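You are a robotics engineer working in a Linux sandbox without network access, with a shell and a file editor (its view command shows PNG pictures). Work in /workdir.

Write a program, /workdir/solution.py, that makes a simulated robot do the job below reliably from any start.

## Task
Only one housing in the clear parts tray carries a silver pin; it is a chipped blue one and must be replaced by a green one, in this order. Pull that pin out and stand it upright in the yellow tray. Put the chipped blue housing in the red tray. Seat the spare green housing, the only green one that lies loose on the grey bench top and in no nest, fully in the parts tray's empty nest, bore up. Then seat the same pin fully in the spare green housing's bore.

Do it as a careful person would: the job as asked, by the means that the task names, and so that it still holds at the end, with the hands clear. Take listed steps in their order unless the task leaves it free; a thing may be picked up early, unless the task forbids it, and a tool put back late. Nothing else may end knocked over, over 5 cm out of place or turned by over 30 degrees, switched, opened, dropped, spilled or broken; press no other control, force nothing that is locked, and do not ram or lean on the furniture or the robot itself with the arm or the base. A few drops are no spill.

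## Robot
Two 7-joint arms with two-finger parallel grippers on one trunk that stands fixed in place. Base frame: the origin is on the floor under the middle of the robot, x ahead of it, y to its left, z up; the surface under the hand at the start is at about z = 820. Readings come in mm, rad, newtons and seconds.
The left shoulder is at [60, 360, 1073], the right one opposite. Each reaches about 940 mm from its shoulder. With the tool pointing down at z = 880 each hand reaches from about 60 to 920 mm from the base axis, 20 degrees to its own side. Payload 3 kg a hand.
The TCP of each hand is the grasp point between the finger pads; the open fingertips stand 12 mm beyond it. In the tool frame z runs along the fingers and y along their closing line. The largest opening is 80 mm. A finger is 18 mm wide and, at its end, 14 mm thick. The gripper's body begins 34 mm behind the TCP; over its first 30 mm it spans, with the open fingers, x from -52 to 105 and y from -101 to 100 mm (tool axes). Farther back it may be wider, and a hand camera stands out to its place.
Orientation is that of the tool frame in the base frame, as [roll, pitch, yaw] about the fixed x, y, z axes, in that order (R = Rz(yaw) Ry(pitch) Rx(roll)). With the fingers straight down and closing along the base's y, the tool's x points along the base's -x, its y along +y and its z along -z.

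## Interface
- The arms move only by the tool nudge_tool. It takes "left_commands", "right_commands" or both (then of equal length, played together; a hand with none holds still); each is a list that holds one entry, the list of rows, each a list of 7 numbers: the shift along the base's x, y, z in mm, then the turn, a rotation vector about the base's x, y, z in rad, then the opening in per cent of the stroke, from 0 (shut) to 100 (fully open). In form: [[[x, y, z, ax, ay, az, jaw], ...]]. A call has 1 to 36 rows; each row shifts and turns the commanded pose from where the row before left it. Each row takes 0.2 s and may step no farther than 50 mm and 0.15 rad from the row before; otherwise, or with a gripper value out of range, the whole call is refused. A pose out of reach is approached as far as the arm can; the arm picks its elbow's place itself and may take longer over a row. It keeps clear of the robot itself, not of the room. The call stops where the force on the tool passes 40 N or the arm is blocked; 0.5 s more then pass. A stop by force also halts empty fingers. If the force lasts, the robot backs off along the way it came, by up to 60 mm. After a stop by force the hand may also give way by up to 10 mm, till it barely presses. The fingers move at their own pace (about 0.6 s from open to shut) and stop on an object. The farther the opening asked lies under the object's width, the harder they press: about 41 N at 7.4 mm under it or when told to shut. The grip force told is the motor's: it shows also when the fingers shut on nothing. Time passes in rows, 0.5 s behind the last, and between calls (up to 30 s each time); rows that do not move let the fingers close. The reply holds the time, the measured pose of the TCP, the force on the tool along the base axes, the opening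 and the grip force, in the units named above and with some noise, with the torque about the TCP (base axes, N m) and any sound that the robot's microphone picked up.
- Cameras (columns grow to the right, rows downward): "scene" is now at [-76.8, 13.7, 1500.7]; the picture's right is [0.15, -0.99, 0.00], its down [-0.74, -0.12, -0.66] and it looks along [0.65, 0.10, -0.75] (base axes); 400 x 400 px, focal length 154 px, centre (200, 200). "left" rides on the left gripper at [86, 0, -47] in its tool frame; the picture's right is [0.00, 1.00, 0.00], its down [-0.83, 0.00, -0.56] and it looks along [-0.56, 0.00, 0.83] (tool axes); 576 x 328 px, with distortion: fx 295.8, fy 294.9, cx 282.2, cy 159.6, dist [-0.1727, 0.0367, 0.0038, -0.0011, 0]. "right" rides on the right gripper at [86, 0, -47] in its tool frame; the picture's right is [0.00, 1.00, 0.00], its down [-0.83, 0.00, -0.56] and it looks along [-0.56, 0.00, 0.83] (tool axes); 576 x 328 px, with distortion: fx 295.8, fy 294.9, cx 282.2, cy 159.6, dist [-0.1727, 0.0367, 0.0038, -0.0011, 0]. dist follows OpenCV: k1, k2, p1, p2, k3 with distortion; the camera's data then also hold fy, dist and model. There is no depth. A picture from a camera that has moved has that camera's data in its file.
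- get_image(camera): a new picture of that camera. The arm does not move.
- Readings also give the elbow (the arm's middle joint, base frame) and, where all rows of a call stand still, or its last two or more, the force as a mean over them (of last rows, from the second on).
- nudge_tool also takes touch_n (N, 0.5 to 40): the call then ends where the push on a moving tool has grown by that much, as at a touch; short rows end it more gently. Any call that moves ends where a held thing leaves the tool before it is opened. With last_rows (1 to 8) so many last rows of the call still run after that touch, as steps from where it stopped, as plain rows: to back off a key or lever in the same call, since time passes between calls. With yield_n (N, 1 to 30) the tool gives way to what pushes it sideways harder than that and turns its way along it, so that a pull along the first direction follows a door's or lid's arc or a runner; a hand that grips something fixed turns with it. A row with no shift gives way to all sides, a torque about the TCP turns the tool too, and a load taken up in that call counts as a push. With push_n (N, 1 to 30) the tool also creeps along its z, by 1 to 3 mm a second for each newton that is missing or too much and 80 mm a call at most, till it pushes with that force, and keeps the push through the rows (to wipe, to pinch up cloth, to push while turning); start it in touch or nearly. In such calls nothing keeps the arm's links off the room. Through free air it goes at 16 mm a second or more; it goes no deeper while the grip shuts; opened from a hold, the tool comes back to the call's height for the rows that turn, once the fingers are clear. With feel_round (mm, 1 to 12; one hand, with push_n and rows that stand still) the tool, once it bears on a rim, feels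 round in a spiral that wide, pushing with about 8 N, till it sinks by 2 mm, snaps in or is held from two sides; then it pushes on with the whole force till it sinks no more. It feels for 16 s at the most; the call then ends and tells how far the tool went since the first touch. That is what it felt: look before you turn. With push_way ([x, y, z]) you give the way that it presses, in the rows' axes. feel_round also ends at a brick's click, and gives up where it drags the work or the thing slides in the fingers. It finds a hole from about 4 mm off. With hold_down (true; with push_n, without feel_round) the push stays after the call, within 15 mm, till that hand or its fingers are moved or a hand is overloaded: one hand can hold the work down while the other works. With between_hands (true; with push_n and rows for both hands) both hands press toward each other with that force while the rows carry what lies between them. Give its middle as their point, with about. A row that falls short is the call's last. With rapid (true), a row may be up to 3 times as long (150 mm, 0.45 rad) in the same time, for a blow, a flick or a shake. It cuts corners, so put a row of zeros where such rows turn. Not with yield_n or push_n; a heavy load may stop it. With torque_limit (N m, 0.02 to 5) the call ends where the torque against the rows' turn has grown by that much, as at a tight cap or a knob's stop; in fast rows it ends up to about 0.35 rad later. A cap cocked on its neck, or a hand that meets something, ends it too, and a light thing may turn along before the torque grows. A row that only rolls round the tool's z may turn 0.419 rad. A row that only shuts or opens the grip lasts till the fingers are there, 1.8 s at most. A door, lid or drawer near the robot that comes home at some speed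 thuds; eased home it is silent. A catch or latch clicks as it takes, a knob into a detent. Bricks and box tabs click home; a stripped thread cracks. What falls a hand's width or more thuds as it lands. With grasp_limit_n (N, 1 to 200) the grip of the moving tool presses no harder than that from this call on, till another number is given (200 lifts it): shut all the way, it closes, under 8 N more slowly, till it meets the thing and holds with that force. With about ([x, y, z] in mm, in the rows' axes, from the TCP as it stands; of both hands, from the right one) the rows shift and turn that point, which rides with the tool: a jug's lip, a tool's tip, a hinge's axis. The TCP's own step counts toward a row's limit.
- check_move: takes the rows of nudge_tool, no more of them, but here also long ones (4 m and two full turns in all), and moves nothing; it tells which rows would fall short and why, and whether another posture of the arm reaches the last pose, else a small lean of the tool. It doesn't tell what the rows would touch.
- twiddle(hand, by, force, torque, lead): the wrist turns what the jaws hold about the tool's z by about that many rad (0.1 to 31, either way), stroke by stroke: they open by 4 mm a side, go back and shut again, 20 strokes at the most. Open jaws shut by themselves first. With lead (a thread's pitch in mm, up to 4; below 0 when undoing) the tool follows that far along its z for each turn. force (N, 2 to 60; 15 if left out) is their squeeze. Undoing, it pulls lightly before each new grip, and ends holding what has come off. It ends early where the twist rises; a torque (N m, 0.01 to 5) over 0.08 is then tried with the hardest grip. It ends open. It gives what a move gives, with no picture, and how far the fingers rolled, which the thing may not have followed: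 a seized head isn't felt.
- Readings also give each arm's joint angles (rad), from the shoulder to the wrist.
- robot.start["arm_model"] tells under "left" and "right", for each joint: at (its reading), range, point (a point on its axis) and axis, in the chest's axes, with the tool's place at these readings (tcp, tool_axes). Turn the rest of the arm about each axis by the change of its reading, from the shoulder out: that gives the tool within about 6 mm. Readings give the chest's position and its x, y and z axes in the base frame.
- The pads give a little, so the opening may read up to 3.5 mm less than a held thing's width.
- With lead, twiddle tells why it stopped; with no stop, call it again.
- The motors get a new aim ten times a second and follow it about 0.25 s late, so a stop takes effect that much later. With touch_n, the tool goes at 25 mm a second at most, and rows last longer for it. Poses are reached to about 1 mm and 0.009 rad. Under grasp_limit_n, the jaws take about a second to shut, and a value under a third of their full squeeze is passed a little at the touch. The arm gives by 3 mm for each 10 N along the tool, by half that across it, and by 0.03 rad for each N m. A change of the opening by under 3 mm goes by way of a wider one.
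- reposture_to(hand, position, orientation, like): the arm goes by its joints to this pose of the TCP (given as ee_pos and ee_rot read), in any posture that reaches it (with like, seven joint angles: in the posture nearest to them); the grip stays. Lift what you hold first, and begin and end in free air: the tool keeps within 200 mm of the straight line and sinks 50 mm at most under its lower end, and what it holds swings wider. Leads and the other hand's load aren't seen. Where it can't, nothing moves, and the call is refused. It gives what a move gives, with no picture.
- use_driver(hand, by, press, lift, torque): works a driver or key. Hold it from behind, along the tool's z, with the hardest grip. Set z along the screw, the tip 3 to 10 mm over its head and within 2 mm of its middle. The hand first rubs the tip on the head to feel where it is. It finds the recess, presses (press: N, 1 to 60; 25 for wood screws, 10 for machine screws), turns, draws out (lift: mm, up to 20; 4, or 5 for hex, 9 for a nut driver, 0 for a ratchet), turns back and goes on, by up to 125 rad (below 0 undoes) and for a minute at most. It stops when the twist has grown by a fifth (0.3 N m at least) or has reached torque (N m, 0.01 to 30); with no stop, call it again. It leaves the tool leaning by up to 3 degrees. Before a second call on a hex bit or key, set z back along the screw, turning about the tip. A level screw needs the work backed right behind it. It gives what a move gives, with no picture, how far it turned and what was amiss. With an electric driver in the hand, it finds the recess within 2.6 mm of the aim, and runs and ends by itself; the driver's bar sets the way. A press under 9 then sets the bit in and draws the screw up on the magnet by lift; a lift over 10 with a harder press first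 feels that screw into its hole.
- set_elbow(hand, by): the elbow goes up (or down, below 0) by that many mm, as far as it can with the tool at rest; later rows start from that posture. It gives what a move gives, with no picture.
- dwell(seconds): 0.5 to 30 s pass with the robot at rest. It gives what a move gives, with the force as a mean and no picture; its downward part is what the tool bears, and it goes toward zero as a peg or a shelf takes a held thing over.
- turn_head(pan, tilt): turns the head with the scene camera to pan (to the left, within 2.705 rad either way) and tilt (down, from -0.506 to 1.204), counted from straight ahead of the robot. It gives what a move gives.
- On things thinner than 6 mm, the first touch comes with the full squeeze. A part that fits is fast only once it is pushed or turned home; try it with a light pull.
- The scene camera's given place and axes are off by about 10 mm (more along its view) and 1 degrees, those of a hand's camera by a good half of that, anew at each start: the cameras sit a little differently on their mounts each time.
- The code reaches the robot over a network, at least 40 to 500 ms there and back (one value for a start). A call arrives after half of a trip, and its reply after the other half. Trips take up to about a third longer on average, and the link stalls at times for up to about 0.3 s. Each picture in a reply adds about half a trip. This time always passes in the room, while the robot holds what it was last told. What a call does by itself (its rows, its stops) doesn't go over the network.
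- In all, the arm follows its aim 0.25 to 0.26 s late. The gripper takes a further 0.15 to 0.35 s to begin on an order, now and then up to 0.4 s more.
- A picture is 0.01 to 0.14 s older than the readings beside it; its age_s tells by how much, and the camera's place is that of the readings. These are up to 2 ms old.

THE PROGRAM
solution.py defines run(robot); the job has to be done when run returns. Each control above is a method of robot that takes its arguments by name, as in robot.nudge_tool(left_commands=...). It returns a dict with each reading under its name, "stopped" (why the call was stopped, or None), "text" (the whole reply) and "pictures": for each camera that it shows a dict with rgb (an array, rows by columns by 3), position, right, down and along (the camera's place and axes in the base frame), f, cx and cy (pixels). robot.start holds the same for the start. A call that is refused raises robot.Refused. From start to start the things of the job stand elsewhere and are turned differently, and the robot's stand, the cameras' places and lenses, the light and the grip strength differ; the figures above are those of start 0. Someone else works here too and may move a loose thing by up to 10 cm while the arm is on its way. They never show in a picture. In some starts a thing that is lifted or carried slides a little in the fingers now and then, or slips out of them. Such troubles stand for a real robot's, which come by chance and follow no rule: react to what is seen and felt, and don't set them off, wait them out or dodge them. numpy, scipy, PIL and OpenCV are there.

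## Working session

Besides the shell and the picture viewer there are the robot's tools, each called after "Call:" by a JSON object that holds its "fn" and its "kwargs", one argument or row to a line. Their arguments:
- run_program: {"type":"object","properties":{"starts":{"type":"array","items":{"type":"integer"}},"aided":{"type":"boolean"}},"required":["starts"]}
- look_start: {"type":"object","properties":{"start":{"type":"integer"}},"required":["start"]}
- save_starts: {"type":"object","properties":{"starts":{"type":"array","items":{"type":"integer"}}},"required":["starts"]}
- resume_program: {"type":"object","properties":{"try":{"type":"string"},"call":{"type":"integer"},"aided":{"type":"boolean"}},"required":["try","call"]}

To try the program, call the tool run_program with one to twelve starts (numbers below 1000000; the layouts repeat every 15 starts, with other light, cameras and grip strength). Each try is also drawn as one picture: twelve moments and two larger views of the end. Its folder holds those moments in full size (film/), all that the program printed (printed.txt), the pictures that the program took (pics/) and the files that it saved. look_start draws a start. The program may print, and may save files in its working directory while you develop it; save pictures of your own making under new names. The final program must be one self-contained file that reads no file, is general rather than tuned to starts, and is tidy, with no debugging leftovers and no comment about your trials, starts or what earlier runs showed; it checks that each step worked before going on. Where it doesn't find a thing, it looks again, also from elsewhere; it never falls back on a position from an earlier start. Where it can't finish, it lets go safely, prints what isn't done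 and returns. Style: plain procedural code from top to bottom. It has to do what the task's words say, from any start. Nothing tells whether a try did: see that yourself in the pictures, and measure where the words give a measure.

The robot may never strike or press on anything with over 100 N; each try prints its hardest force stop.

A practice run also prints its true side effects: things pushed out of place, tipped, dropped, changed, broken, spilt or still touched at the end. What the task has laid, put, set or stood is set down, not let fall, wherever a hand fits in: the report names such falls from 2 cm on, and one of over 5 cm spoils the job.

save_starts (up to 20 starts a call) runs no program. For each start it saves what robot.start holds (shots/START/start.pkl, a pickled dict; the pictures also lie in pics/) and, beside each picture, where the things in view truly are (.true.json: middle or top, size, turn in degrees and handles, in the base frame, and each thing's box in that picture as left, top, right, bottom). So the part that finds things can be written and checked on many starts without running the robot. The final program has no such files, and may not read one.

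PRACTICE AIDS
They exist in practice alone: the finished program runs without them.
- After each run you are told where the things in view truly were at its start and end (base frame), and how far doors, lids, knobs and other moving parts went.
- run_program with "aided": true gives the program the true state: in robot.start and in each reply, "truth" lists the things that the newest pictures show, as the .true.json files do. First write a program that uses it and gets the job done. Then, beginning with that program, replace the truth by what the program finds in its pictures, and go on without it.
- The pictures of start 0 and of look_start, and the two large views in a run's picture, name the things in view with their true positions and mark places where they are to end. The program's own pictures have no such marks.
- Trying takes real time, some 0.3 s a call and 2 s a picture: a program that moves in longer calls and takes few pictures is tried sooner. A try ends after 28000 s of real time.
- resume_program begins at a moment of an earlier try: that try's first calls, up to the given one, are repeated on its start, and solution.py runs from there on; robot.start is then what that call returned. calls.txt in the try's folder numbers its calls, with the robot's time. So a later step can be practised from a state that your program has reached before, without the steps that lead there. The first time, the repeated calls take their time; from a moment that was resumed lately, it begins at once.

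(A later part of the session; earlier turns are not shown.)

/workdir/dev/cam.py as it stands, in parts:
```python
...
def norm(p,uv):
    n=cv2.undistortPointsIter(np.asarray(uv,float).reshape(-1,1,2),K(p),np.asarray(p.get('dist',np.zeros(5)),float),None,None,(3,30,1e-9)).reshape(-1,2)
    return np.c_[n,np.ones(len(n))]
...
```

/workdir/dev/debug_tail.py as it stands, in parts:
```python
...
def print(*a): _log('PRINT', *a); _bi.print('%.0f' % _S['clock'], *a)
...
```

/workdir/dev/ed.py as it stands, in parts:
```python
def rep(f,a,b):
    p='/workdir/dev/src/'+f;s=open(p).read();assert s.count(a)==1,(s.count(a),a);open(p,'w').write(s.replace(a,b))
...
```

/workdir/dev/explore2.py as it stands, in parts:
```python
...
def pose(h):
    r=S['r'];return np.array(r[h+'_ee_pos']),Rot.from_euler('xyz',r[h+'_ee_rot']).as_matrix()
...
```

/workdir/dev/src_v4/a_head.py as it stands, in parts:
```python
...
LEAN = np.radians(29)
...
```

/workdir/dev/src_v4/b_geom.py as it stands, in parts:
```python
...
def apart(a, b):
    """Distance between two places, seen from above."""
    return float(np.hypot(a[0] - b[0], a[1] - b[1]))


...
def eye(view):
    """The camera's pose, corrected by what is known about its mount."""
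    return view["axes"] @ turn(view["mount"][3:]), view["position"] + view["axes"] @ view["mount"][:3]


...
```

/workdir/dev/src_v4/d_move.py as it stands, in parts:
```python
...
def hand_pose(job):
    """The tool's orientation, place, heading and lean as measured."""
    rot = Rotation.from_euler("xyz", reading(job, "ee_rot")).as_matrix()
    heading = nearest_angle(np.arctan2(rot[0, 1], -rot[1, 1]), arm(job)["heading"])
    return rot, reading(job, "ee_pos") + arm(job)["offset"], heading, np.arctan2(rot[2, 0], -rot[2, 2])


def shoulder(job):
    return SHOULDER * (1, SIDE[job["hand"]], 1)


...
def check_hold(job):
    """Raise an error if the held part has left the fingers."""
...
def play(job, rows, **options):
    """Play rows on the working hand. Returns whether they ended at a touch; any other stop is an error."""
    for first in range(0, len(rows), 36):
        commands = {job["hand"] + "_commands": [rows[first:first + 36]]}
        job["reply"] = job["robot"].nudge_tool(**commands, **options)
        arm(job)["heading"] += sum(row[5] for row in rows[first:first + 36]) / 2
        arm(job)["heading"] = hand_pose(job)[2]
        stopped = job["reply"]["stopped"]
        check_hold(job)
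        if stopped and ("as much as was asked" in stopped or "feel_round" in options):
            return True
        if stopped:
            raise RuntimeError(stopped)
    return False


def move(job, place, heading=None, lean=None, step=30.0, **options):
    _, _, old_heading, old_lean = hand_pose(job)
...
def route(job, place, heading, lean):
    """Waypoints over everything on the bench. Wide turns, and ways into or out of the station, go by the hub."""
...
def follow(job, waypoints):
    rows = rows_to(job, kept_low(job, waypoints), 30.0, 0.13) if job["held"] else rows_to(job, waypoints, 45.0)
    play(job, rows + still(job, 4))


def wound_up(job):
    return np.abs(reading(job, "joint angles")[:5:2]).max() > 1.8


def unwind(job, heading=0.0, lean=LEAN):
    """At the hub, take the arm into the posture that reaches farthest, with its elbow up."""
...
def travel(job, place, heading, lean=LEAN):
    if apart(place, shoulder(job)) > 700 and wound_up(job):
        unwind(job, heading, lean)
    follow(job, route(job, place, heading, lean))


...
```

```bash
cd /workdir; cp dev/solution_v4_final.py solution.py; cd dev; sed -n '/^def shut_on/,$p' src/e2_stray.py; grep -n "LEVEL" src/*.py t_*.py off.py h_*.py | head -20; cat build.sh; cat ed.py
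```

```text
def shut_on(job, part, pose, least, most):
    """Shut the fingers on the part, check the width between them, and lift it."""
    opening = arm(job)["jaw"] * 0.8
    set_jaw(job, 0)
    rot, place, heading, lean = hand_pose(job)
    part.update(pose=None, last_seen=middle_of(part["kind"], pose))
    if not least < reading(job, "gripper_width") < most:
        set_jaw(job, opening)
        raise RuntimeError(f"the fingers did not shut on the {part['name']}")
    rot, foot = compose(invert((rot, place)), pose)
    centred = foot - (0, middle_of(part["kind"], (rot, foot))[1], 0)
    part.update(grasp=(rot, centred), width=reading(job, "gripper_width"), tried=[])
    job["held"] = part
    move(job, place + UP * 30, heading, lean, step=8.0)


def take_as_it_lies(job, part):
    """Take the part with the best grasp that there is room for. If there is none, draw it into the open."""
    heights, grasps, pose = obstacles(job, part), possible_grasps(job, part), part["pose"]
    points = np.array([grasp["points"] for grasp in grasps]).reshape(len(grasps), len(gripper(0.0)), 3)
    tight, wide = widened(heights, 2.0), widened(heights, 6.0)
    ways = np.array([grasp["rot"][:, 2] for grasp in grasps]).reshape(-1, 1, 3)
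    fits = np.all([clearance(tight, points - back * ways) > 1.5 for back in (0, 10, 20, 35)], 0)
    costs = np.array([grasp["cost"] for grasp in grasps]) + 0.7 * (clearance(wide, points) < 1.5)
    usable = [grasps[g] for g in np.argsort(costs)
              if fits[g] and costs[g] < 4.8 and arm_has_room(job, grasps[g]["at"][0], grasps[g]["rot"])]
    part.update(pose=None, astray=True)
    for grasp in usable[:60:2]:
        place, heading, lean = grasp["at"]
        above = place - 55 * grasp["rot"][:, 2]
        if in_reach(job, route(job, above, heading, lean) + [grasp["at"]]):
            break
    else:
        return draw_into_the_open(job, part, pose, heights, points)
    part["tried"].append((place, heading))
    wider = [opening for opening in grasp["opening"] + np.array([6, 12, 18])
             if clearance(wide, apply((grasp["rot"], place), gripper(opening))) > 1.5]
    arm(job)["jaw"] = min(max([grasp["opening"]] + wider) / 0.8, 100.0)
    travel(job, above, heading, lean)
    settle(job, place - 40 * grasp["rot"][:, 2], heading, lean, 1.0)
    if move(job, place, heading, lean, step=4.0, touch_n=4) and hand_pose(job)[1][2] > place[2] + 3:
        move(job, above, heading, lean)
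        raise RuntimeError(f"the hand met something on its way down to the {part['name']}")
    shut_on(job, part, compose(pose, PIN_REVERSED) if grasp["reverse"] else pose, grasp["width"] - 5, grasp["opening"])


def way_into_the_open(part, pose, heights, grasp_points):
    """The easiest shift after which one of the grasps has room. A pin slides far along its axis but rolls little."""
    points, wide = apply(pose, skin(part["kind"])), widened(heights, 2.0)
    axis = unit(pose[0][:, 2] * (1, 1, 0))

    def rolling(shift):
        return (shift - axis * (shift @ axis)) * (part["kind"] == "pin")

    def buried(shift):
        return np.mean(points[:, 2] < height_at(heights, points + shift) - 3)

    shifts = [length * outward(way + np.arctan2(axis[1], axis[0]))
              for length in (12, 24, 36, 55, 90, 130) for way in np.radians(np.arange(0, 360, 22.5))]
    for shift in sorted(shifts, key=lambda each: np.linalg.norm(each) + 2 * np.linalg.norm(rolling(each))):
        if max(buried(shift * share) for share in (0.25, 0.5, 0.75, 1)) < buried(0 * shift) + 0.02:
            if (clearance(wide, grasp_points + shift) > 1.5).any():
                roll = rolling(shift)
                return shift - roll + 5 * unit(shift - roll) + unit(roll) * min(2 * np.linalg.norm(roll), 18)
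    raise RuntimeError(f"there is no room to take the {part['name']}")


def draw_into_the_open(job, part, pose, heights, grasp_points):
    """Press lightly on the part with the shut fingers, and draw it away from what is in the way."""
    stroke = way_into_the_open(part, pose, heights, grasp_points)
    points, middle = apply(pose, skin(part["kind"])), middle_of(part["kind"], pose)
    top = at_height(middle, points[np.linalg.norm((points - middle)[:, :2], axis=1) < 21, 2].max())
    wide, options = widened(heights, 2.0), []
    for heading, lean, ahead in grid(headings_at(job, top, 15), [0.0, 0.25, LEAN], [0, 3, 6, 9]):
        rot = hand_rot(heading, lean)
        place = top + ahead * unit(stroke) - rot @ (-9 * (lean > 0), 0, 12)
        path = np.vstack([apply((rot, place + share * stroke), gripper(0.0)) for share in (0, 0.5, 1)])
        if clearance(wide, path) > 1.5 and arm_has_room(job, place, rot):
            options.append((ahead / 10 + lean + 0.1 * abs(heading - radial(job, top)), (place, heading, lean)))
    for _, (place, heading, lean) in sorted(options, key=lambda option: option[0])[:30]:
        if in_reach(job, route(job, place, heading, lean)):
            break
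    else:
        raise RuntimeError(f"the {part['name']} is out of reach")
    arm(job)["jaw"] = 0.0
    travel(job, place + UP * 20, heading, lean)
    if move(job, place - UP * 8, heading, lean, step=3.0, touch_n=3):
        rows = rows_to(job, [(hand_pose(job)[1] + stroke, heading, lean)], 3.0)
        play(job, rows, push_n=4, push_way=[0, 0, -1])
    move(job, hand_pose(job)[1] + UP * 30, heading, lean, step=10.0)
    note_pose(job, part, look_closely(job, part, middle + stroke / 2)[1])


def resting_lean(job):
    """The lean that stands the held part up, or else lets it lie still, and how far it then reaches below the TCP."""
    kind, grasp = job["held"]["kind"], job["held"]["grasp"]
    points, hand, options = apply(grasp, skin(kind)), gripper(reading(job, "gripper_width")), []
    on_short_edge = kind != "pin" and abs(grasp[0][1, 0]) < 0.9
    for lean in np.arange(-0.45, 1.33, 0.02):
        rot = hand_rot(0.0, lean)
        tilt, depth = tilt_of(rot @ grasp[0]), -(points @ rot[2]).min()
        lying = min(abs(tilt - ON_ITS_SIDE[kind]) + on_short_edge, np.pi - tilt + 0.22)
        cost = (tilt - 1 if tilt < TOPPLES_AT[kind] else lying) + 0.05 * abs(lean)
        options.append((cost + max(0.0, 3 - depth - (hand @ rot[2]).min()) / 4, lean, depth))
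    return min(options)[1:]


def free_spots(job, lean, depth):
    """Spots on the front of the bench, best first, each with a heading at which the hand has room there."""
    part, side, (_, here, old_heading, _) = job["held"], SIDE[job["hand"]], hand_pose(job)
    heights, options = obstacles(job, part), []
    room = MAP_CELL * cv2.distanceTransform(np.uint8(heights == BENCH_Z), cv2.DIST_L2, 5)
    wide, hand, (x, y, _) = widened(heights, 20.0), gripper(80.0), job["station"]
    spots = grid(x + np.arange(-560, -439, 20), side * np.arange(-260, 161, 20), [BENCH_Z])
    for spot, turned in product(spots[spots[:, 1] < y + 230], (-0.3, 0.4, 1.0, 1.4, 1.9, 2.7, 3.5)):
        heading = radial(job, spot) + side * turned
        cost = 0.4 * max(abs(apart(spot, shoulder(job)) - 560) - 80, 0) + 0.1 * apart(spot, here)
        cost += 25 * abs(lean * (turned - 1.4)) + 5 * abs(heading - old_heading) - min(height_at(room, spot), 100)
        cost += 100 * any(apart(spot, place) < 120 for place, _ in part["tried"])
        if clearance(wide, apply((hand_rot(heading, lean), spot + UP * depth), hand)) > -4:
            options.append((cost, spot, heading))
    return [option[1:] for option in sorted(options, key=lambda option: option[0])]


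def go_over_free_spot(job):
    """Take the held part to a free spot where the arm can set it down. Returns the spot and the heading."""
    (lean, depth), refused = resting_lean(job), []
    for spot, heading in free_spots(job, lean, depth):
        if len(refused) < 25 and all(apart(spot, old) > 70 or abs(heading - way) > 0.3 for old, way in refused):
            waypoints = route(job, spot + UP * 85, hand_pose(job)[2], 0.0) + [(spot + UP * 85, heading, 0.0)]
            if in_reach(job, waypoints + [(spot + UP * (depth + above), heading, lean) for above in (50, -5)]):
                follow(job, waypoints)
                return spot, heading
            refused.append((spot, heading))
    unwind(job)
    raise RuntimeError("the arm reaches no free spot on the bench")


def set_on_bench(job):
    """Set the held part down on a free spot, upright if the grasp allows, else so that the next grasp does."""
    part = job["held"]
    spot, heading = go_over_free_spot(job)
    for above in (50, 42):
        look_in_hand(job)
        lean, depth = resting_lean(job)
        move(job, spot + UP * (depth + above), heading, lean, step=20.0)
    for force in (3, 7):
        touched = move(job, spot + UP * (depth - 18), heading, lean, step=3.0, touch_n=force)
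        if touched and hand_pose(job)[1][2] < spot[2] + depth + 10:
            break
    else:
        part["tried"].append((spot, heading))
        move(job, spot + UP * (depth + 70), heading, lean, step=12.0)
        raise RuntimeError(f"the {part['name']} did not come down onto the bench")
    job["held"], part["last_seen"], part["tried"] = None, spot, []
    set_jaw(job, reading(job, "gripper_width") + 22)
    move(job, hand_pose(job)[1] + UP * 70, heading, lean, step=12.0)
    note_pose(job, part, look_closely(job, part, spot)[1])
src/a_head.py:16:LEVEL = np.eye(3)
t_chg.py:20:            if nm in T and kk!=kind: job[kk]['pose']=(LEVEL,np.array(T[nm]['centre'])-UP*10)
t_gap.py:4:    job['pin']['pose']=(LEVEL,N+(-281,16,-63))
#!/bin/sh
cd /workdir/dev; cat src/*.py > /workdir/solution.py
[ "$1" = final ] || cat debug_tail.py >> /workdir/solution.py
[ -n "$2" ] && cat "$2" >> /workdir/solution.py
python3 -m pyflakes /workdir/solution.py 2>/dev/null; python3 -c "import ast;ast.parse(open('/workdir/solution.py').read())"; wc -l /workdir/solution.py
def rep(f,a,b):
    p='/workdir/dev/src/'+f;s=open(p).read();assert s.count(a)==1,(s.count(a),a);open(p,'w').write(s.replace(a,b))
def sub(f,a,b,new):
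    p='/workdir/dev/src/'+f;s=open(p).read();i=s.index(a);j=s.index(b,i+1) if b else len(s);open(p,'w').write(s[:i]+new+s[j:])
```

```bash
cd /workdir/dev; cat ev.sh lg.sh tr.sh; cat h_drop.py; ls; ls ../runs | wc -l; grep -l "out of reach" ../runs/*/printed.txt | head
```

```text
#!/bin/sh
# ev.sh run : events of the recovery
grep -E -B1 "PRINT|DROP" /workdir/runs/$1/log.txt | grep -v '^--' | sed -E 's/ q \[[^]]*\]//; s/miss \[[^]]*\] //; s/ +/ /g; s/; the commanded.*//' | cut -c1-${2:-170}
#!/bin/sh
# lg.sh run from_call to_call [width]
awk -v a="$2" -v b="$3" '/^#/{n=substr($1,2)+0} n>=a&&n<=b' /workdir/runs/$1/log.txt | sed -E 's/ q \[[^]]*\]//; s/miss \[[^]]*\] //; s/ [a-z_>]*>([a-z_]+) / \1 /; s/ +/ /g; s/; the commanded.*//; s/\.0\b//g' | cut -c1-${4:-150}
#!/bin/sh
# tr.sh run kind(short|chipp|spare): every change of the part's true place, with events
awk -v k="$2" '/^#/{n=$1} /PRINT|DROP/{s=substr($0,1,6) substr($0,index($0,": ")+1,60); if(s!=ls)print n, s; ls=s} /PIC/{i=index($0,k"["); if(i){s=substr($0,i); match(s,/ t[0-9]+/); s=substr(s,6,RSTART+RLENGTH-6); if(s!=l && $4 !~ /look_in_hand|find_tray|look_at_nest/){w=$4; sub(/.*>/,"",w); print n, "p"$3, w, s; l=s; ls=""}}}' /workdir/runs/$1/log.txt

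# ---- dev harness: let go of the part somewhere on each main carry
_travel = travel
_DROPS = {}
MOST_TROUBLES, MOST_ALIKE = 14, 7
def travel(job, place, heading, lean=LEAN):
    step = job['todo'][0][0] if job['todo'] else ''
    if not _DROPS:
        _DROPS['rng'] = np.random.default_rng(int(abs(job['robot'].start['left_ee_pos'][0] * 1000)))
    if job['held'] and not job['held']['astray'] and step not in _DROPS and job['held']['kind'] in _KINDS and apart(place, hand_pose(job)[1]) > 120:
        _DROPS[step] = 1
        rows = rows_to(job, kept_low(job, route(job, place, heading, lean)), 30.0, 0.13)
        path = np.cumsum(np.linalg.norm(np.array(rows)[:, :2], axis=1) + 3)
        k = int(np.searchsorted(path, _DROPS['rng'].uniform(0, path[-1])))
        rows = [list(r) for r in rows[:k + 2]] + still(job, 1)
        for r in rows[k:]: r[6] = (GRIP_WIDTH[job['held']['kind']] + 12) / 0.8
        _log('DROP', job['held']['kind'])
        for first in range(0, len(rows), 36):
            job['reply'] = job['robot'].nudge_tool(**{job['hand'] + '_commands': [rows[first:first + 36]]})
            arm(job)["heading"] += sum(row[5] for row in rows[first:first + 36]) / 2
            arm(job)["heading"] = hand_pose(job)[2]
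        play(job, still(job, 4))
        raise RuntimeError('harness: did not drop')
    return _travel(job, place, heading, lean)
_locate = locate
def locate(job, part):
    try: return _locate(job, part)
    except RuntimeError as e:
        if 'not found' in str(e): raise KeyError('harness: give up, ' + str(e))
        raise
_KINDS = ('blue', 'green')
base.py
build.sh
cam.py
debug_tail.py
ed.py
ev.sh
explore2.py
fin.py
h_collect.py
h_drop.py
h_elbow.py
h_far.py
kin.py
lg.sh
m.pkl
m2.pkl
m3.pkl
mont.py
off.py
pinspots_proto.py
res.py
slide.py
slides.py
slips.py
solution_v4_final.py
src
src_v1
src_v2
src_v3
src_v4
t1.py
t10.py
t11.py
t12.py
t2.py
t3.py
t4.py
t5.py
t6.py
t7.py
t8.py
t9.py
t_chg.py
t_chg2.py
t_cov.py
t_drop.py
t_gap.py
t_plan.py
t_scene.py
t_tray.py
tr.sh
vis.py
128
../runs/019_start45/printed.txt
../runs/019_start46/printed.txt
../runs/019_start48/printed.txt
../runs/022_start58/printed.txt
../runs/024_start68/printed.txt
../runs/028_start123/printed.txt
```

```bash
cd /workdir/dev; cat debug_tail.py; grep -c -i "out of reach\|short by" ../runs/*/log.txt | grep -v ":0"; grep -h -i "short by" ../runs/02*/log.txt | cut -c1-260 | head -40
```

```text
# ---- dev only
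import pickle as _pk, sys as _sys, traceback as _tb, builtins as _bi
np.set_printoptions(precision=1, suppress=True, linewidth=200)
_LOG = open('log.txt', 'w', buffering=1)
_S = {'n': 0, 'call': 0, 'truth': None, 'clock': 0}
def _log(*a): _LOG.write(' '.join(map(str, a)) + '\n')
def print(*a): _log('PRINT', *a); _bi.print('%.0f' % _S['clock'], *a)
def _who():
    return '>'.join(f.name for f in _tb.extract_stack()[:-2] if f.name in globals() and not f.name.startswith('_') and f.name not in ('run', 'attempt', 'play', 'look', 'put_in_tray', 'travel', 'move', 'pick', 'look_from_above', 'look_from_two_sides'))[-44:]
def _things():
    return ' '.join('%s%s y%s t%s' % (t['name'][:5], [round(x) for x in t['centre']], t['yaw'], t['tilt']) for t in _S['truth'] or [] if t['name'][:5] in ('short', 'chipp', 'spare'))
class _Robot:
    def __init__(s, r): s.r = r; s.start = r.start; s.Refused = r.Refused
    def __getattr__(s, name):
        def call(**kw):
            _S['call'] += 1
            r = getattr(s.r, name)(**kw); job = _S.get('job')
            if r.get('truth'): _S['truth'] = r['truth']
            _S['clock'] = r.get('clock', _S['clock'])
            if name == 'get_image':
                _S['n'] += 1; h = job['hand']
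                _pk.dump(dict(pictures=r['pictures'], truth=r.get('truth'), last={k: v for k, v in job['reply'].items() if k not in ('pictures', 'truth', 'arm_model')}, mount=job['arms'][h]['mount'].copy(), camera_at=job['arms'][h]['camera_at'], nest=job['nest'], trays=dict(job.get('trays', {})), who=_who()), open('p%03d.pkl' % _S['n'], 'wb'))
                _log('#%d   PIC %d' % (_S['call'], _S['n']), _who(), _things() if r.get('truth') else '')
            elif name == 'nudge_tool':
                h = job['hand']; rows = np.array(kw[h + '_commands'][0]); e = r[h + '_ee_rot']
                _log('#%d %.1f' % (_S['call'], r['clock']), _who(), h[0], len(rows), np.array(r[h + '_ee_pos']), 'miss', np.array(r[h + '_ee_pos']) - job['reply'][h + '_ee_pos'] - rows[:, :3].sum(0), 'h%.1f l%.1f' % (np.degrees(e[2]), -np.degrees(e[1])), 'F', r[h + '_contact_force'], 'w', r[h + '_gripper_width'], 'q', np.array(r[h + '_joint angles']), (r['stopped'] or '')[:110].replace('the force on the tool changed by as much as was asked', 'TOUCH')[15:60], [l for l in r['text'].split('\n') if not l.startswith(('left', 'right', 'chest', 'head', 'clock', 'stop'))] or '')
            else:
                _log('#%d' % _S['call'], name, r['text'][:160] if name == 'check_move' else '')
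            return r
        return call
def _wrap(name):
    f = globals()[name]
    def g(*a, **k):
        r = f(*a, **k)
        if name == 'fit_pose' and 'reaches' in k: pass
        elif name == 'fit_pose':
            p = compose(a[0][0]['tool'], r[0]) if k.get('held') or len(a) > 4 else r[0]
            _log('        fit', a[1], 'x%d' % len(a[0]), p[1], 'yaw %.1f tilt %.1f q %.2f' % (np.degrees(yaw_of(p[0])), np.degrees(tilt_of(p[0])), r[1]), r[0][1] if k.get('held') else '')
        elif name == 'matches': _log('        matches', a[1]['kind'], ['%.2f %s t%.0f' % (q, middle_of(a[1]['kind'], p), np.degrees(tilt_of(p[0]))) for q, p in r[:3]])
        elif name in ('resting_lean', 'changes', 'way_into_the_open', 'grasp_heading'): _log('       ', name, r)
        elif name == 'calibrate': _log('        cal z %.1f q %.2f' % r, a[0][0]['mount'][:3], a[0][0]['mount'][3:] * 1e3)
        else: _log('       ', name, [x for x in a if isinstance(x, str)], str(r).replace('array', '')[:300])
        return r
    globals()[name] = g
for _n in ('fit_pose', 'calibrate', 'tray_in_view', 'blue_candidates', 'matches', 'resting_lean', 'changes', 'way_into_the_open', 'grasp_heading'): _wrap(_n)
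_attempt = attempt
def attempt(job, *a):
    _S['job'] = job
    return _attempt(job, *a)
_run = run
def run(robot):
    try: _run(_Robot(robot))
    except Exception as e: _log(_tb.format_exc()); _bi.print('CRASH', repr(e)[:150])
../runs/006_start9/log.txt:1
../runs/007_start3/log.txt:4
../runs/019_start45/log.txt:23
../runs/019_start46/log.txt:21
../runs/019_start48/log.txt:1177
../runs/022_start55/log.txt:3
../runs/022_start58/log.txt:11
../runs/022_start60/log.txt:12
../runs/024_start68/log.txt:1
#316 check_move left hand would fall short: row 8, 9, 10 (row 8: joint 2, 7 at its end (1 is at the shoulder); short by 45.0 mm and 0.0 rad; another posture of the arm reaches 
#317 check_move left hand would fall short: row 8, 9, 10 (row 8: joint 2, 7 at its end (1 is at the shoulder); short by 41.0 mm and 0.017 rad; another posture of the arm reache
#318 check_move left hand would fall short: row 8, 9, 10 (row 8: joint 2, 7 at its end (1 is at the shoulder); short by 45.0 mm and 0.0 rad; another posture of the arm reaches 
#265 check_move left hand would fall short: row 3, 4, 5 (row 3: the arm is stretched; short by 23.0 mm and 0.087 rad; another posture of the arm reaches the last pose)
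#266 check_move left hand would fall short: row 3, 4, 5 (row 3: the arm is stretched; short by 29.0 mm and 0.14 rad; another posture of the arm reaches the last pose)
#267 check_move left hand would fall short: row 3, 4 (row 3: the arm is stretched; short by 23.0 mm and 0.105 rad; another posture of the arm reaches the last pose)
#472 check_move left hand would fall short: row 3, 4, 5 (row 3: the arm is stretched; short by 25.0 mm and 0.105 rad; another posture of the arm reaches the last pose)
#249 check_move left hand would fall short: row 4, 5 (row 4: joint 3 at its end (1 is at the shoulder); short by 57.0 mm and 0.297 rad; another posture of the arm reaches the l
#250 check_move left hand would fall short: row 4, 5 (row 4: joint 3 at its end (1 is at the shoulder); short by 81.0 mm and 0.297 rad; another posture of the arm reaches the l
#251 check_move left hand would fall short: row 4, 5 (row 4: joint 3 at its end (1 is at the shoulder); short by 57.0 mm and 0.297 rad; another posture of the arm reaches the l
#252 check_move left hand would fall short: row 4, 5 (row 4: the arm can't take that pose from this posture; short by 90.0 mm and 0.297 rad; another posture of the arm reaches 
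#253 check_move left hand would fall short: row 4, 5, 6, 7, 8, 9, 10, 11, 12 (row 4: the arm can't take that pose from this posture; short by 115.0 mm and 0.297 rad; another po
#254 check_move left hand would fall short: row 4, 5 (row 4: joint 3 at its end (1 is at the shoulder); short by 81.0 mm and 0.297 rad; another posture of the arm reaches the l
#255 check_move left hand would fall short: row 4 (row 4: joint 3 at its end (1 is at the shoulder); short by 107.0 mm and 0.279 rad; another posture of the arm reaches the las
#256 check_move left hand would fall short: row 4, 5 (row 4: joint 3 at its end (1 is at the shoulder); short by 57.0 mm and 0.297 rad; another posture of the arm reaches the l
#257 check_move left hand would fall short: row 4, 5 (row 4: the arm can't take that pose from this posture; short by 90.0 mm and 0.297 rad; another posture of the arm reaches 
#258 check_move left hand would fall short: row 4, 5, 6, 7, 8, 9, 10, 11 (row 4: the arm can't take that pose from this posture; short by 115.0 mm and 0.297 rad; another postur
#259 check_move left hand would fall short: row 4, 5 (row 4: joint 3 at its end (1 is at the shoulder); short by 68.0 mm and 0.297 rad; another posture of the arm reaches the l
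#260 check_move left hand would fall short: row 4, 5 (row 4: joint 3 at its end (1 is at the shoulder); short by 81.0 mm and 0.297 rad; another posture of the arm reaches the l
```

```bash
cd /workdir/dev; grep -H -v check_move ../runs/*/log.txt | grep -i "out of reach" | cut -c1-330 | head -20; echo ---; python3 - <<'EOF'
import glob,re,numpy as np
# the replies' out-of-reach line starts with left/right so it was filtered from the log: find them by the miss
n=0;tot=0
for f in sorted(glob.glob('/workdir/runs/0[12]*/log.txt')):
    for l in open(f):
        m=re.search(r'miss \[([^\]]*)\]',l)
        if not m: continue
        tot+=1
        try: v=np.array(m.group(1).split(),float)
        except: continue
        if np.linalg.norm(v)>6 and 'TOUCH' not in l and 'lower' not in l and 'touch' not in l and 'as much' not in l and 'changed by' not in l:
            n+=1
            if n<70: print(f.split('/')[3],re.sub(r' +',' ',l.strip())[:230])
print(n,tot)
EOF
```

```text
../runs/019_start45/log.txt:PRINT standing the pin in the yellow tray: the pin is out of reach
../runs/019_start45/log.txt:PRINT standing the pin in the yellow tray: the pin is out of reach
../runs/019_start45/log.txt:PRINT standing the pin in the yellow tray: the pin is out of reach
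../runs/019_start45/log.txt:PRINT standing the pin in the yellow tray: the pin is out of reach
../runs/019_start45/log.txt:PRINT standing the pin in the yellow tray: the pin is out of reach
../runs/019_start45/log.txt:PRINT standing the pin in the yellow tray: the pin is out of reach
../runs/019_start45/log.txt:PRINT standing the pin in the yellow tray: the pin is out of reach
../runs/019_start45/log.txt:PRINT standing the pin in the yellow tray: the pin is out of reach
../runs/019_start45/log.txt:PRINT standing the pin in the yellow tray: the pin is out of reach
../runs/019_start45/log.txt:PRINT standing the pin in the yellow tray: the pin is out of reach
../runs/019_start45/log.txt:PRINT standing the pin in the yellow tray: the pin is out of reach
../runs/019_start45/log.txt:PRINT standing the pin in the yellow tray: the pin is out of reach
../runs/019_start45/log.txt:PRINT standing the pin in the yellow tray: the pin is out of reach
../runs/019_start45/log.txt:PRINT standing the pin in the yellow tray: the pin is out of reach
../runs/019_start45/log.txt:PRINT standing the pin in the yellow tray: the pin is out of reach
../runs/019_start45/log.txt:PRINT standing the pin in the yellow tray: the pin is out of reach
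../runs/019_start45/log.txt:PRINT standing the pin in the yellow tray: the pin is out of reach
../runs/019_start45/log.txt:PRINT standing the pin in the yellow tray: the pin is out of reach
../runs/019_start45/log.txt:PRINT standing the pin in the yellow tray: the pin is out of reach
../runs/019_start45/log.txt:PRINT standing the pin in the yellow tray: the pin is out of reach
---
010_start0 #99 154.6 in_in_green>look_at_nest>look_down_on>travel l 9 [ 482.1 113.3 1025.8] miss [-29.2 44.4 -53.4] h-32.5 l28.5 F [0.4, -1.3, -0.9] w 0.0 q [ 1.2 -0.3 -0.8 2.7 -0.6 0.3 -2.7] 8 (left hand): the held thing left the tool;
010_start1 #69 107.1 een_in_nest>look_at_nest>look_down_on>travel l 36 [349.7 174.7 881.5] miss [-161.7 155.9 -69.5] h-150.9 l29.2 F [-0.8, 1.4, 0.2] w 0.0 q [-1.1 -1. 1.5 2.6 1.2 1.6 0. ] 2 (left hand): the held thing left the tool;
010_start13 #16 34.0 find_pinned_housing>inspect>travel r 3 [ 928. -143.9 995.9] miss [-42.8 -10.7 30.5] h14.1 l29.2 F [0.5, 0.2, 0.2] w 80.0 q [ 0.3 1.2 -0.2 0.5 0.2 0.9 -3.2]
010_start3 #9 19.8 find_pinned_housing>inspect>travel r 3 [ 953.9 -334.7 985.1] miss [-19. -1.2 19.6] h1.6 l28.9 F [0.3, -0.8, -0.4] w 79.9 q [ 0.1 1.3 -0.4 0.4 0.4 0.9 -3.2]
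010_start3 #11 25.0 inned_housing>inspect>look_from_above>travel r 6 [ 725.7 -323.9 1070.2] miss [-0.2 6.3 3. ] h2.7 l29.3 F [-0.8, -0.3, 0.3] w 79.9 q [ 0.6 0.2 -0.6 2. 0.2 0.4 -3.3]
010_start4 #101 125.8 in_in_green>look_at_nest>look_down_on>travel l 11 [668.3 144.4 976.4] miss [-159.2 2.8 -10.5] h-38.9 l28.8 F [0.4, -1.2, -0.9] w 0.2 q [-0.7 0.5 1. 2.1 -0.6 0.3 -3.1] 7 (left hand): the held thing left the tool;
010_start5 #20 37.4 in_yellow_tray>find_tray>look_down_on>travel l 22 [377.7 197.2 973.4] miss [ 29.9 -29.7 -0.2] h-22.9 l28.8 F [0.2, 0.8, -0.7] w 23.9 q [ 1. -0.7 -0.8 3. -1.3 0.4 -2.2]
010_start5 #32 52.3 put_blue_in_red_tray>pick>travel l 7 [ 468.8 112.6 1050. ] miss [-42.3 44.2 -29.6] h-17.8 l29.5 F [1.2, 0.5, 0.2] w 48.5 q [-1. -0.2 1.4 2.1 -2.9 -0.6 -0. ]
010_start8 #124 192.7 clear_hands>park>travel l 19 [ 397.8 543.6 1133.9] miss [-2. 4.4 4.2] h59.8 l-0.1 F [0.2, 0.4, 0.2] w 46.3 q [-0.9 -0.6 0.3 2.4 0.2 1.3 -2.8]
012_start22 #71 113.1 clear_hands>park>travel l 18 [ 397.3 544.8 1126.3] miss [-2.6 5.7 -4.1] h59.8 l0.1 F [0.1, -0.2, -0.5] w 79.5 q [-0.2 -0.6 -0.3 2.5 -0.2 1.2 -2.5]
013_start18 #11 25.9 find_pinned_housing>inspect>travel r 16 [ 386.4 -365.1 1036.1] miss [-382.7 -31.8 70.8] h2.2 l29.0 F [-0.4, 0.5, -0.1] w 80.1 q [ 0.7 -1.3 -0.9 3. -1.2 1. -2.4]
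013_start18 #25 51.6 find_pinned_housing>inspect>travel r 7 [ 951.9 -420.3 982.3] miss [-15.2 1.8 17.2] h-3.8 l28.8 F [0.6, 0.2, -0.3] w 80.1 q [ 0. 1.3 -0.3 0.5 0.3 0.9 -3.2]
013_start18 #45 87.7 travel r 23 [872.6 16.1 970.6] miss [ -20.2 -435.1 0.3] h23.4 l28.9 F [-0.5, -0.1, -0.2] w 24.8 q [ 0.4 1.3 0. 0.4 -0.1 0.9 -3.1]
013_start18 #46 88.5 move r 15 [872.2 17.2 971.5] miss [ -20.6 -434. -23.8] h23.4 l29.0 F [1.0, 0.3, -0.8] w 24.8 q [ 0.4 1.3 0. 0.5 -0.1 0.9 -3.1]
013_start18 #48 92.3 look_from_above>travel r 15 [855.5 49.5 982.1] miss [ -5.1 -370.3 -78.2] h25.5 l28.9 F [-1.3, -0.2, -0.1] w 80.1 q [ 0.5 1.3 0. 0.5 -0. 0.9 -3.1]
013_start20 #57 85.4 travel l 16 [377.3 212.6 965.7] miss [ 2.2 -10.4 -0.6] h-23.1 l28.5 F [0.2, 0.3, -0.1] w 39.7 q [ 0.9 -0.7 -0.7 3. -1.2 0.3 -2.3]
013_start26 #21 39.0 travel l 15 [727.6 190.2 972.2] miss [151.5 -11.2 2. ] h-14.5 l29.7 F [-1.5, 0.5, 2.4] w 0.2 q [ 0.5 0.4 -0.2 2. 0.3 0.2 -3.3] 8 (left hand): the held thing left the tool;
013_start26 #31 50.8 >locate>find_on_bench>look_from_above>travel l 22 [872.3 181.1 940.5] miss [583.8 293.6 -69.5] h-12.3 l29.4 F [-0.5, 0.4, 0.6] w 0.0 q [ 0.4 0.8 -0.2 1.3 0.3 0.5 -3.3] 1 (left hand): the held thing left the tool;
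014_start30 #316 760.7 put_blue_in_red_tray>set_on_bench l 36 [468.9 41. 982.2] miss [-41.6 -28.6 7.2] h-62.6 l29.1 F [0.7, 1.1, -0.8] w 0.1 q [ 2. -0.4 -1.5 2.6 -0.5 0.2 -3.3] 10 (left hand): the held thing left the tool; ['heard: thud']
014_start30 #372 891.7 put_blue_in_red_tray>set_on_bench l 21 [ 335.8 -111.2 899. ] miss [ 46.1 -30.6 -121. ] h18.4 l-25.6 F [0.2, 0.9, 0.0] w 0.0 q [ 1.8 0.5 -0.9 2.1 0.9 1.2 -2.5] 3 (left hand): the held thing left the tool;
014_start30 #404 978.5 put_blue_in_red_tray>set_on_bench l 17 [295.7 -23.6 968.2] miss [ 5.8 57.1 -51.6] h-34.9 l-12.9 F [0.1, -0.3, -0.2] w 0.0 q [ 2.6 -0.6 -1.5 2.3 -0.6 1.2 -2.3] 7 (left hand): the held thing left the tool;
014_start30 #479 1152.6 seat_green_in_nest>look_at_nest>look_down_on l 36 [276.3 146.2 895.9] miss [-235. 75.9 -55.7] h-171.3 l29.0 F [-0.3, 1.6, 0.2] w 0.0 q [ 1.7 -0.4 -1.2 2.8 -0.1 0.9 0.8] 3 (left hand): the held thing left the tool;
014_start30 #538 1270.6 seat_pin_in_green>look_at_nest>look_down_on l 19 [484. 106.7 970.5] miss [-314.2 -27.9 -14.9] h-28.5 l28.7 F [1.2, -1.9, 0.3] w 0.1 q [ 1.4 -0.2 -1. 2.7 -0.8 0.1 -2.5] 8 (left hand): the held thing left the tool;
014_start30 #630 1572.0 seat_pin_in_green>locate l 15 [513.5 39.6 984.9] miss [ 73.9 -96.4 -37.3] h-45.5 l28.5 F [-0.6, -0.5, -0.3] w 80.1 q [-2.1 -0. 2.8 2.5 0.4 0.2 -3.7]
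014_start30 #682 1732.8 seat_pin_in_green>set_on_bench l 36 [510. 69.4 971.3] miss [179.6 171.2 1.1] h27.9 l22.6 F [0.2, -1.0, 0.0] w 0.0 q [ 1. 0. -0.4 2.3 -0.6 0.7 -1.6] 14 (left hand): the held thing left the tool; ['heard: thud']
015_start33 #59 111.3 een_in_nest>locate>look_closely>look_down_on r 9 [ 298.2 -210.1 973.2] miss [12.3 6.4 26.3] h-55.2 l29.1 F [-0.1, 0.3, -0.4] w 79.8 q [ 2.9 1.7 -1.8 2.9 1. 1.5 -2.2]
015_start34 #74 141.7 seat_green_in_nest>look_at_nest>look_down_on l 13 [ 488.8 56.1 1069.4] miss [-21.2 -12.4 -10.8] h-14.6 l28.7 F [0.0, 1.9, -1.1] w 0.1 q [-1.5 0.4 2.1 2.4 -1. 0.7 -2.1] 13 (left hand): the held thing left the tool; ['hear
015_start35 #20 45.1 nd_pin_in_yellow_tray>find_tray>look_down_on l 26 [374.2 201.3 974.6] miss [ 33.9 -35.8 0.3] h-21.8 l29.0 F [-0.4, 1.2, -0.7] w 24.6 q [ 1. -0.7 -0.8 3. -1.3 0.4 -2.2]
015_start35 #32 60.8 put_blue_in_red_tray>take_standing l 7 [ 464.1 112.7 1049. ] miss [-46.8 44. -31.4] h-17.6 l29.2 F [-0.1, 0.4, 0.3] w 48.0 q [-1. -0.3 1.4 2.1 -2.9 -0.6 0. ]
015_start36 #34 68.4 put_blue_in_red_tray>take_standing l 13 [866.7 126.9 953.7] miss [-4.6 -1.8 3.6] h-16.0 l29.2 F [-0.8, -0.3, 0.4] w 48.7 q [-0.1 1. 0.6 1.2 -0.8 0.6 -2.8]
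015_start40 #60 112.9 een_in_nest>locate>look_closely>look_down_on l 8 [215.2 217. 969.3] miss [-1. 0.4 22.1] h47.8 l29.0 F [0.3, 0.5, -0.3] w 80.0 q [-1.1 1.4 2.3 3. -1.1 1.9 -0.4]
019_start43 #428 1169.5 seat_pin_in_green>locate>look_down_on l 36 [770. -9.5 962.4] miss [ 12.3 -71.4 -127.9] h88.0 l-0.3 F [0.3, -0.3, -0.8] w 80.2 q [ 0.5 1.1 -0. 0.6 0. 1.4 -1.1]
019_start43 #658 1933.7 pin_in_green>take_as_it_lies>shut_on>set_jaw l 2 [771.1 75.9 905.6] miss [1.6 6.8 1.6] h88.5 l0.2 F [0.1, 11.7, 2.5] w 0.2 q [ 0.6 0.9 -0.3 1.1 0.3 1.1 -1.3]
019_start43 #660 1941.0 seat_pin_in_green>locate>look_down_on l 22 [ 749.1 133.7 1088.9] miss [-1.3 -6. -1.3] h-22.6 l28.6 F [0.5, 0.6, -0.5] w 80.0 q [ 0.4 0.3 -0. 1.8 0.1 0.6 -3.3]
019_start43 #755 2239.1 seat_pin_in_green>set_on_bench l 6 [402.9 32.5 902.9] miss [ 0.6 2.7 -35. ] h35.9 l57.5 F [-0.8, 0.3, 0.2] w 46.1 q [ 2.9 -1.7 -1.6 2.4 -2.3 2.6 -0.8]
019_start43 #776 2274.4 _green>look_at_nest>look_down_on>raise_elbow l 8 [452.4 47.7 973.3] miss [-59.2 -21. -1.4] h-30.9 l28.7 F [-0.1, -0.7, 0.3] w 0.0 q [ 2. -0.5 -1.4 2.5 -1.4 0.5 -2. ] 7 (left hand): the held thing left the tool;
019_start44 #1191 3972.9 seat_pin_in_green>locate>look_down_on l 6 [ 858.5 153.9 1017.5] miss [ -0.9 1.2 -73.1] h-17.8 l28.6 F [0.0, 0.6, -0.7] w 80.0 q [-0.4 1. 1.1 1.3 -1. 0.8 -2.8] 2 (left hand): the arm was blocked; the comma ['the left w
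019_start47 #130 413.6 stand_pin_in_yellow_tray>locate>look_down_on l 7 [ 330.6 85.5 1021.7] miss [-45.7 51.8 0.2] h41.2 l29.2 F [0.2, -1.0, 0.8] w 80.2 q [ 2.7 1.5 -1.9 2.6 0.9 1.3 -2.2]
019_start47 #185 602.2 stand_pin_in_yellow_tray>locate>look_down_on l 7 [ 329.4 86. 1020.9] miss [-46.8 52.2 -0.7] h41.3 l29.1 F [0.4, -0.2, 0.1] w 80.2 q [ 2.7 1.5 -1.9 2.6 0.9 1.3 -2.2]
019_start47 #189 616.1 yellow_tray>locate>look_closely>look_down_on l 9 [328.3 84.7 974.6] miss [-43. 49.5 28.2] h40.8 l29.0 F [-0.4, 0.4, -0.4] w 80.2 q [ 2.8 1.5 -1.7 2.6 1. 1.2 -2.2]
019_start47 #339 1144.8 stand_pin_in_yellow_tray>locate>look_down_on l 7 [ 325.8 90.8 1021.5] miss [-50.5 56.8 -0. ] h41.4 l29.0 F [-0.2, -0.4, -0.1] w 80.2 q [ 2.7 1.5 -1.9 2.6 0.9 1.3 -2.3]
019_start47 #454 1535.3 stand_pin_in_yellow_tray>locate>look_down_on l 7 [ 331.5 85.2 1021.5] miss [-44.7 51.5 0.1] h41.4 l29.2 F [0.1, -0.3, -0.9] w 80.2 q [ 2.7 1.5 -1.9 2.6 0.9 1.3 -2.2]
019_start47 #458 1548.6 yellow_tray>locate>look_closely>look_down_on l 9 [332.5 81.5 973.8] miss [-39.3 47. 27.5] h40.9 l29.1 F [0.2, 0.0, -0.8] w 80.2 q [ 2.8 1.4 -1.7 2.6 1. 1.2 -2.2]
019_start47 #633 2163.1 stand_pin_in_yellow_tray>locate>look_down_on l 7 [ 330. 86.8 1022.4] miss [-46.1 53.1 1. ] h41.5 l29.0 F [0.1, 0.2, -1.2] w 80.2 q [ 2.7 1.5 -1.9 2.6 0.9 1.3 -2.2]
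019_start47 #637 2174.9 yellow_tray>locate>look_closely>look_down_on l 9 [328.2 83.8 973.4] miss [-43.4 48.5 27.2] h40.9 l28.9 F [0.5, 0.4, 0.4] w 80.2 q [ 2.8 1.5 -1.7 2.6 1. 1.2 -2.2]
019_start47 #812 2723.1 stand_pin_in_yellow_tray>locate>look_down_on l 7 [ 332.2 84.4 1020.8] miss [-44.1 50.6 -0.8] h41.2 l29.1 F [1.5, -0.6, -0.1] w 80.2 q [ 2.7 1.4 -1.9 2.6 0.9 1.3 -2.2]
019_start47 #816 2735.9 yellow_tray>locate>look_closely>look_down_on l 9 [332.9 80.3 974.8] miss [-39.4 45.6 28.4] h40.9 l28.8 F [-0.3, -0.5, -0.1] w 80.2 q [ 2.7 1.4 -1.7 2.6 1. 1.2 -2.2]
019_start48 #349 711.0 seat_green_in_nest>take_standing r 36 [ 323.3 -159.8 949.7] miss [ 1.6 -2.9 5.7] h153.0 l29.0 F [-0.1, -0.2, 0.8] w 52.5 q [ 0.4 -0.3 0.1 2.7 0.5 1.1 0.6]
019_start48 #447 967.4 seat_pin_in_green>locate>look_down_on r 36 [ 513.9 -128.6 1020.2] miss [ 218.2 -269.1 -1.9] h29.6 l28.4 F [-0.7, 0.1, -0.2] w 79.8 q [ 2.9 0.3 -2.3 2.6 0.6 0.3 -3.6]
019_start48 #450 969.5 seat_pin_in_green>locate>look_down_on r 10 [ 499.7 -99.4 1019.8] miss [ 101.8 -179.2 -2.6] h32.8 l28.1 F [-0.1, 0.1, -0.3] w 79.8 q [ 2.9 0.3 -2.3 2.6 0.6 0.3 -3.6]
019_start48 #462 1003.0 seat_pin_in_green>set_on_bench r 3 [ 327.2 -159.5 904.8] miss [ 1.1 1.2 16.5] h34.1 l-0.3 F [0.9, 0.1, -1.1] w 47.3 q [ 2.9 0.6 -2. 2.9 0.8 0.7 -3.7]
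019_start48 #464 1004.2 seat_pin_in_green>set_on_bench r 2 [ 327.9 -159.6 902.5] miss [ 1.9 0.9 22. ] h35.0 l-0.6 F [0.2, 0.3, -0.2] w 47.3 q [ 2.9 0.6 -2. 2.9 0.8 0.7 -3.6]
019_start48 #467 1012.2 seat_pin_in_green>set_on_bench r 6 [ 326.6 -157.5 855.3] miss [ 0.8 0.8 -52.3] h46.3 l-0.7 F [-0.1, -0.8, 0.0] w 69.8 q [ 2.9 0.2 -2.1 2.9 0.5 0.4 -3.7]
019_start48 #468 1013.6 green>set_on_bench>look_closely>look_down_on r 22 [ 326.8 -156.4 857.1] miss [ 2. -60.5 -89.9] h46.3 l-1.1 F [0.8, -1.0, 0.4] w 79.6 q [ 2.9 0.2 -2.1 2.9 0.5 0.4 -3.6]
019_start48 #470 1014.7 green>set_on_bench>look_closely>look_down_on r 22 [ 327.7 -155.7 859.8] miss [ 66.2 7.7 -87.3] h46.3 l-1.1 F [0.9, 0.4, 0.6] w 79.6 q [ 2.9 0.2 -2.1 2.9 0.5 0.4 -3.6]
019_start48 #472 1021.3 green>set_on_bench>look_closely>look_down_on r 36 [ 328.7 -155.8 861.7] miss [-42.4 -41.4 -85.6] h46.3 l-1.1 F [0.4, 0.2, 0.1] w 79.6 q [ 2.9 0.2 -2.1 2.9 0.5 0.4 -3.7]
019_start48 #475 1023.2 green>set_on_bench>look_closely>look_down_on r 36 [ 329. -154.7 863.4] miss [ 50.3 -38.2 -83.7] h46.3 l-1.4 F [-0.2, 0.4, 0.8] w 79.6 q [ 2.9 0.3 -2.1 2.9 0.5 0.5 -3.6]
019_start48 #1618 1254.5 clear_hands>park r 22 [ 330. -154.7 865.7] miss [ -71.7 385.9 -264.3] h46.3 l-1.4 F [-1.0, -0.5, -0.2] w 79.6 q [ 2.9 0.3 -2.1 2.9 0.5 0.5 -3.6]
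021_start49 #69 138.8 w_tray>set_on_bench>go_over_free_spot>follow l 36 [558. 93.7 888.2] miss [166.9 94. -17.1] h151.1 l-9.9 F [0.1, 0.4, 0.9] w 0.0 q [ 0.4 0.3 0.1 2.3 -0. 0.4 0. ] 7 (left hand): the held thing left the tool;
021_start51 #33 65.0 nd_pin_in_yellow_tray>find_tray>look_down_on l 11 [784.7 139.9 963.5] miss [81.9 -8.4 18. ] h-25.6 l29.0 F [-1.2, 1.8, 0.8] w 0.0 q [ 0.5 0.6 -0.3 1.7 0.5 0.4 -3.6] 8 (left hand): the held thing left the tool;
021_start51 #120 233.7 een_in_nest>look_at_nest>look_down_on>follow l 22 [776.5 129.5 943. ] miss [-51.1 -11.6 -34. ] h-16.0 l28.7 F [-0.4, -0.8, -0.2] w 0.0 q [-2.4 -0.6 2.7 1.7 0.5 0.3 -3.4] 16 (left hand): the held thing left the tool;
021_start52 #228 388.6 ate>leads>changes>survey>look_down_on>follow l 9 [ 754.7 147.4 1081.7] miss [-3. 6.1 -3. ] h-16.0 l29.0 F [-0.6, -1.4, 0.0] w 79.8 q [-0.4 0.4 0.7 1.8 -0.5 0.6 -2.8]
021_start52 #230 390.7 ate>leads>changes>survey>look_down_on>follow l 7 [ 763. 15.9 1086. ] miss [ 5.4 -5.4 1.3] h-16.0 l29.0 F [-0.3, 0.2, -0.3] w 79.8 q [-0. 0.6 0.6 1.5 -0.6 0.7 -2.6]
021_start52 #252 431.4 ate>leads>changes>survey>look_down_on>follow l 9 [ 763.4 141. 1081.5] miss [ 5.6 -0.2 -3.5] h-15.9 l29.0 F [-0.8, 0.7, -0.4] w 79.8 q [-0.3 0.4 0.6 1.7 -0.5 0.6 -2.8]
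021_start52 #256 436.1 ate>leads>changes>survey>look_down_on>follow l 9 [ 544.7 -21.4 1090.5] miss [-2.8 -2.2 5.3] h-15.8 l28.8 F [0.7, -0.1, 0.2] w 79.8 q [-0. 0. 0.7 2.2 -0.4 0.5 -2.4]
021_start53 #102 233.4 w_tray>set_on_bench>go_over_free_spot>follow l 36 [391.9 59.8 896.4] miss [ 0.6 0.3 -8.3] h-152.3 l-0.1 F [0.5, -0.3, -0.6] w 0.0 q [-1.4 -0. 2.1 2.6 0.1 0.5 1.2] 9 (left hand): the held thing left the tool;
022_start55 #114 191.9 nest>locate>locate>leads>look_down_on>follow l 23 [ 235.5 212.8 1015.8] miss [ 55.6 -26.8 -6.3] h31.1 l29.0 F [-0.3, -0.8, 0.1] w 79.5 q [-1.3 1.4 2.5 3. -1. 1.8 -0.9]
022_start55 #118 200.9 cate>locate>look_closely>look_down_on>follow l 8 [215.6 216.5 971.6] miss [-0.5 -0.3 24.5] h47.8 l28.7 F [-1.0, 0.3, 0.3] w 79.5 q [-1.1 1.4 2.3 3. -1.1 1.9 -0.4]
022_start55 #194 351.7 cate>locate>look_closely>look_down_on>follow l 17 [234.5 198.8 980. ] miss [18.2 -8.4 33. ] h41.5 l28.9 F [-0.2, 0.5, -0.6] w 79.6 q [ 0.1 -1.7 1.3 3. 0.9 1.5 -2.2]
113 10071
```

```bash
cd /workdir/dev; PYTHONPATH=. python3 - <<'EOF'
from ed import *
rep('a_head.py','LEVEL = np.eye(3)\n','')
rep('d_move.py','''    """Play rows on the working hand. Returns whether they ended at a touch; any other stop is an error."""
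''','''    """Play rows on the working hand, as far as it reaches. Returns whether they ended at a touch."""
''')
rep('d_move.py','''        stopped = job["reply"]["stopped"]
        check_hold(job)
''','''        stopped, fell_short = job["reply"]["stopped"], "out of reach" in job["reply"]["text"]
        check_hold(job)
''')
rep('d_move.py','''        if stopped:
            raise RuntimeError(stopped)
    return False
''','''        if stopped:
            raise RuntimeError(stopped)
        if fell_short:
            break
    return False
''')
rep('d_move.py','''def travel(job, place, heading, lean=LEAN):
    if apart(place, shoulder(job)) > 700 and wound_up(job):
        unwind(job, heading, lean)
    follow(job, route(job, place, heading, lean))
''','''def travel(job, place, heading, lean=LEAN):
    """Go to a pose. A wound-up arm is unwound before a far reach, and also if it falls short on the way."""
    if apart(place, shoulder(job)) > 700 and wound_up(job):
        unwind(job, heading, lean)
    follow(job, route(job, place, heading, lean))
    if apart(hand_pose(job)[1], place) > 60 and wound_up(job) and job["station"] is not None:
        unwind(job)
        follow(job, route(job, place, heading, lean))
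''')
EOF
sed -i 's/LEVEL/np.eye(3)/' t_chg.py t_gap.py; ./build.sh; grep -n "def apart" -A3 src/b_geom.py
```

```text
1599 /workdir/solution.py
18:def apart(a, b):
19-    """Distance between two places, seen from above."""
20-    return float(np.hypot(a[0] - b[0], a[1] - b[1]))
21-
```

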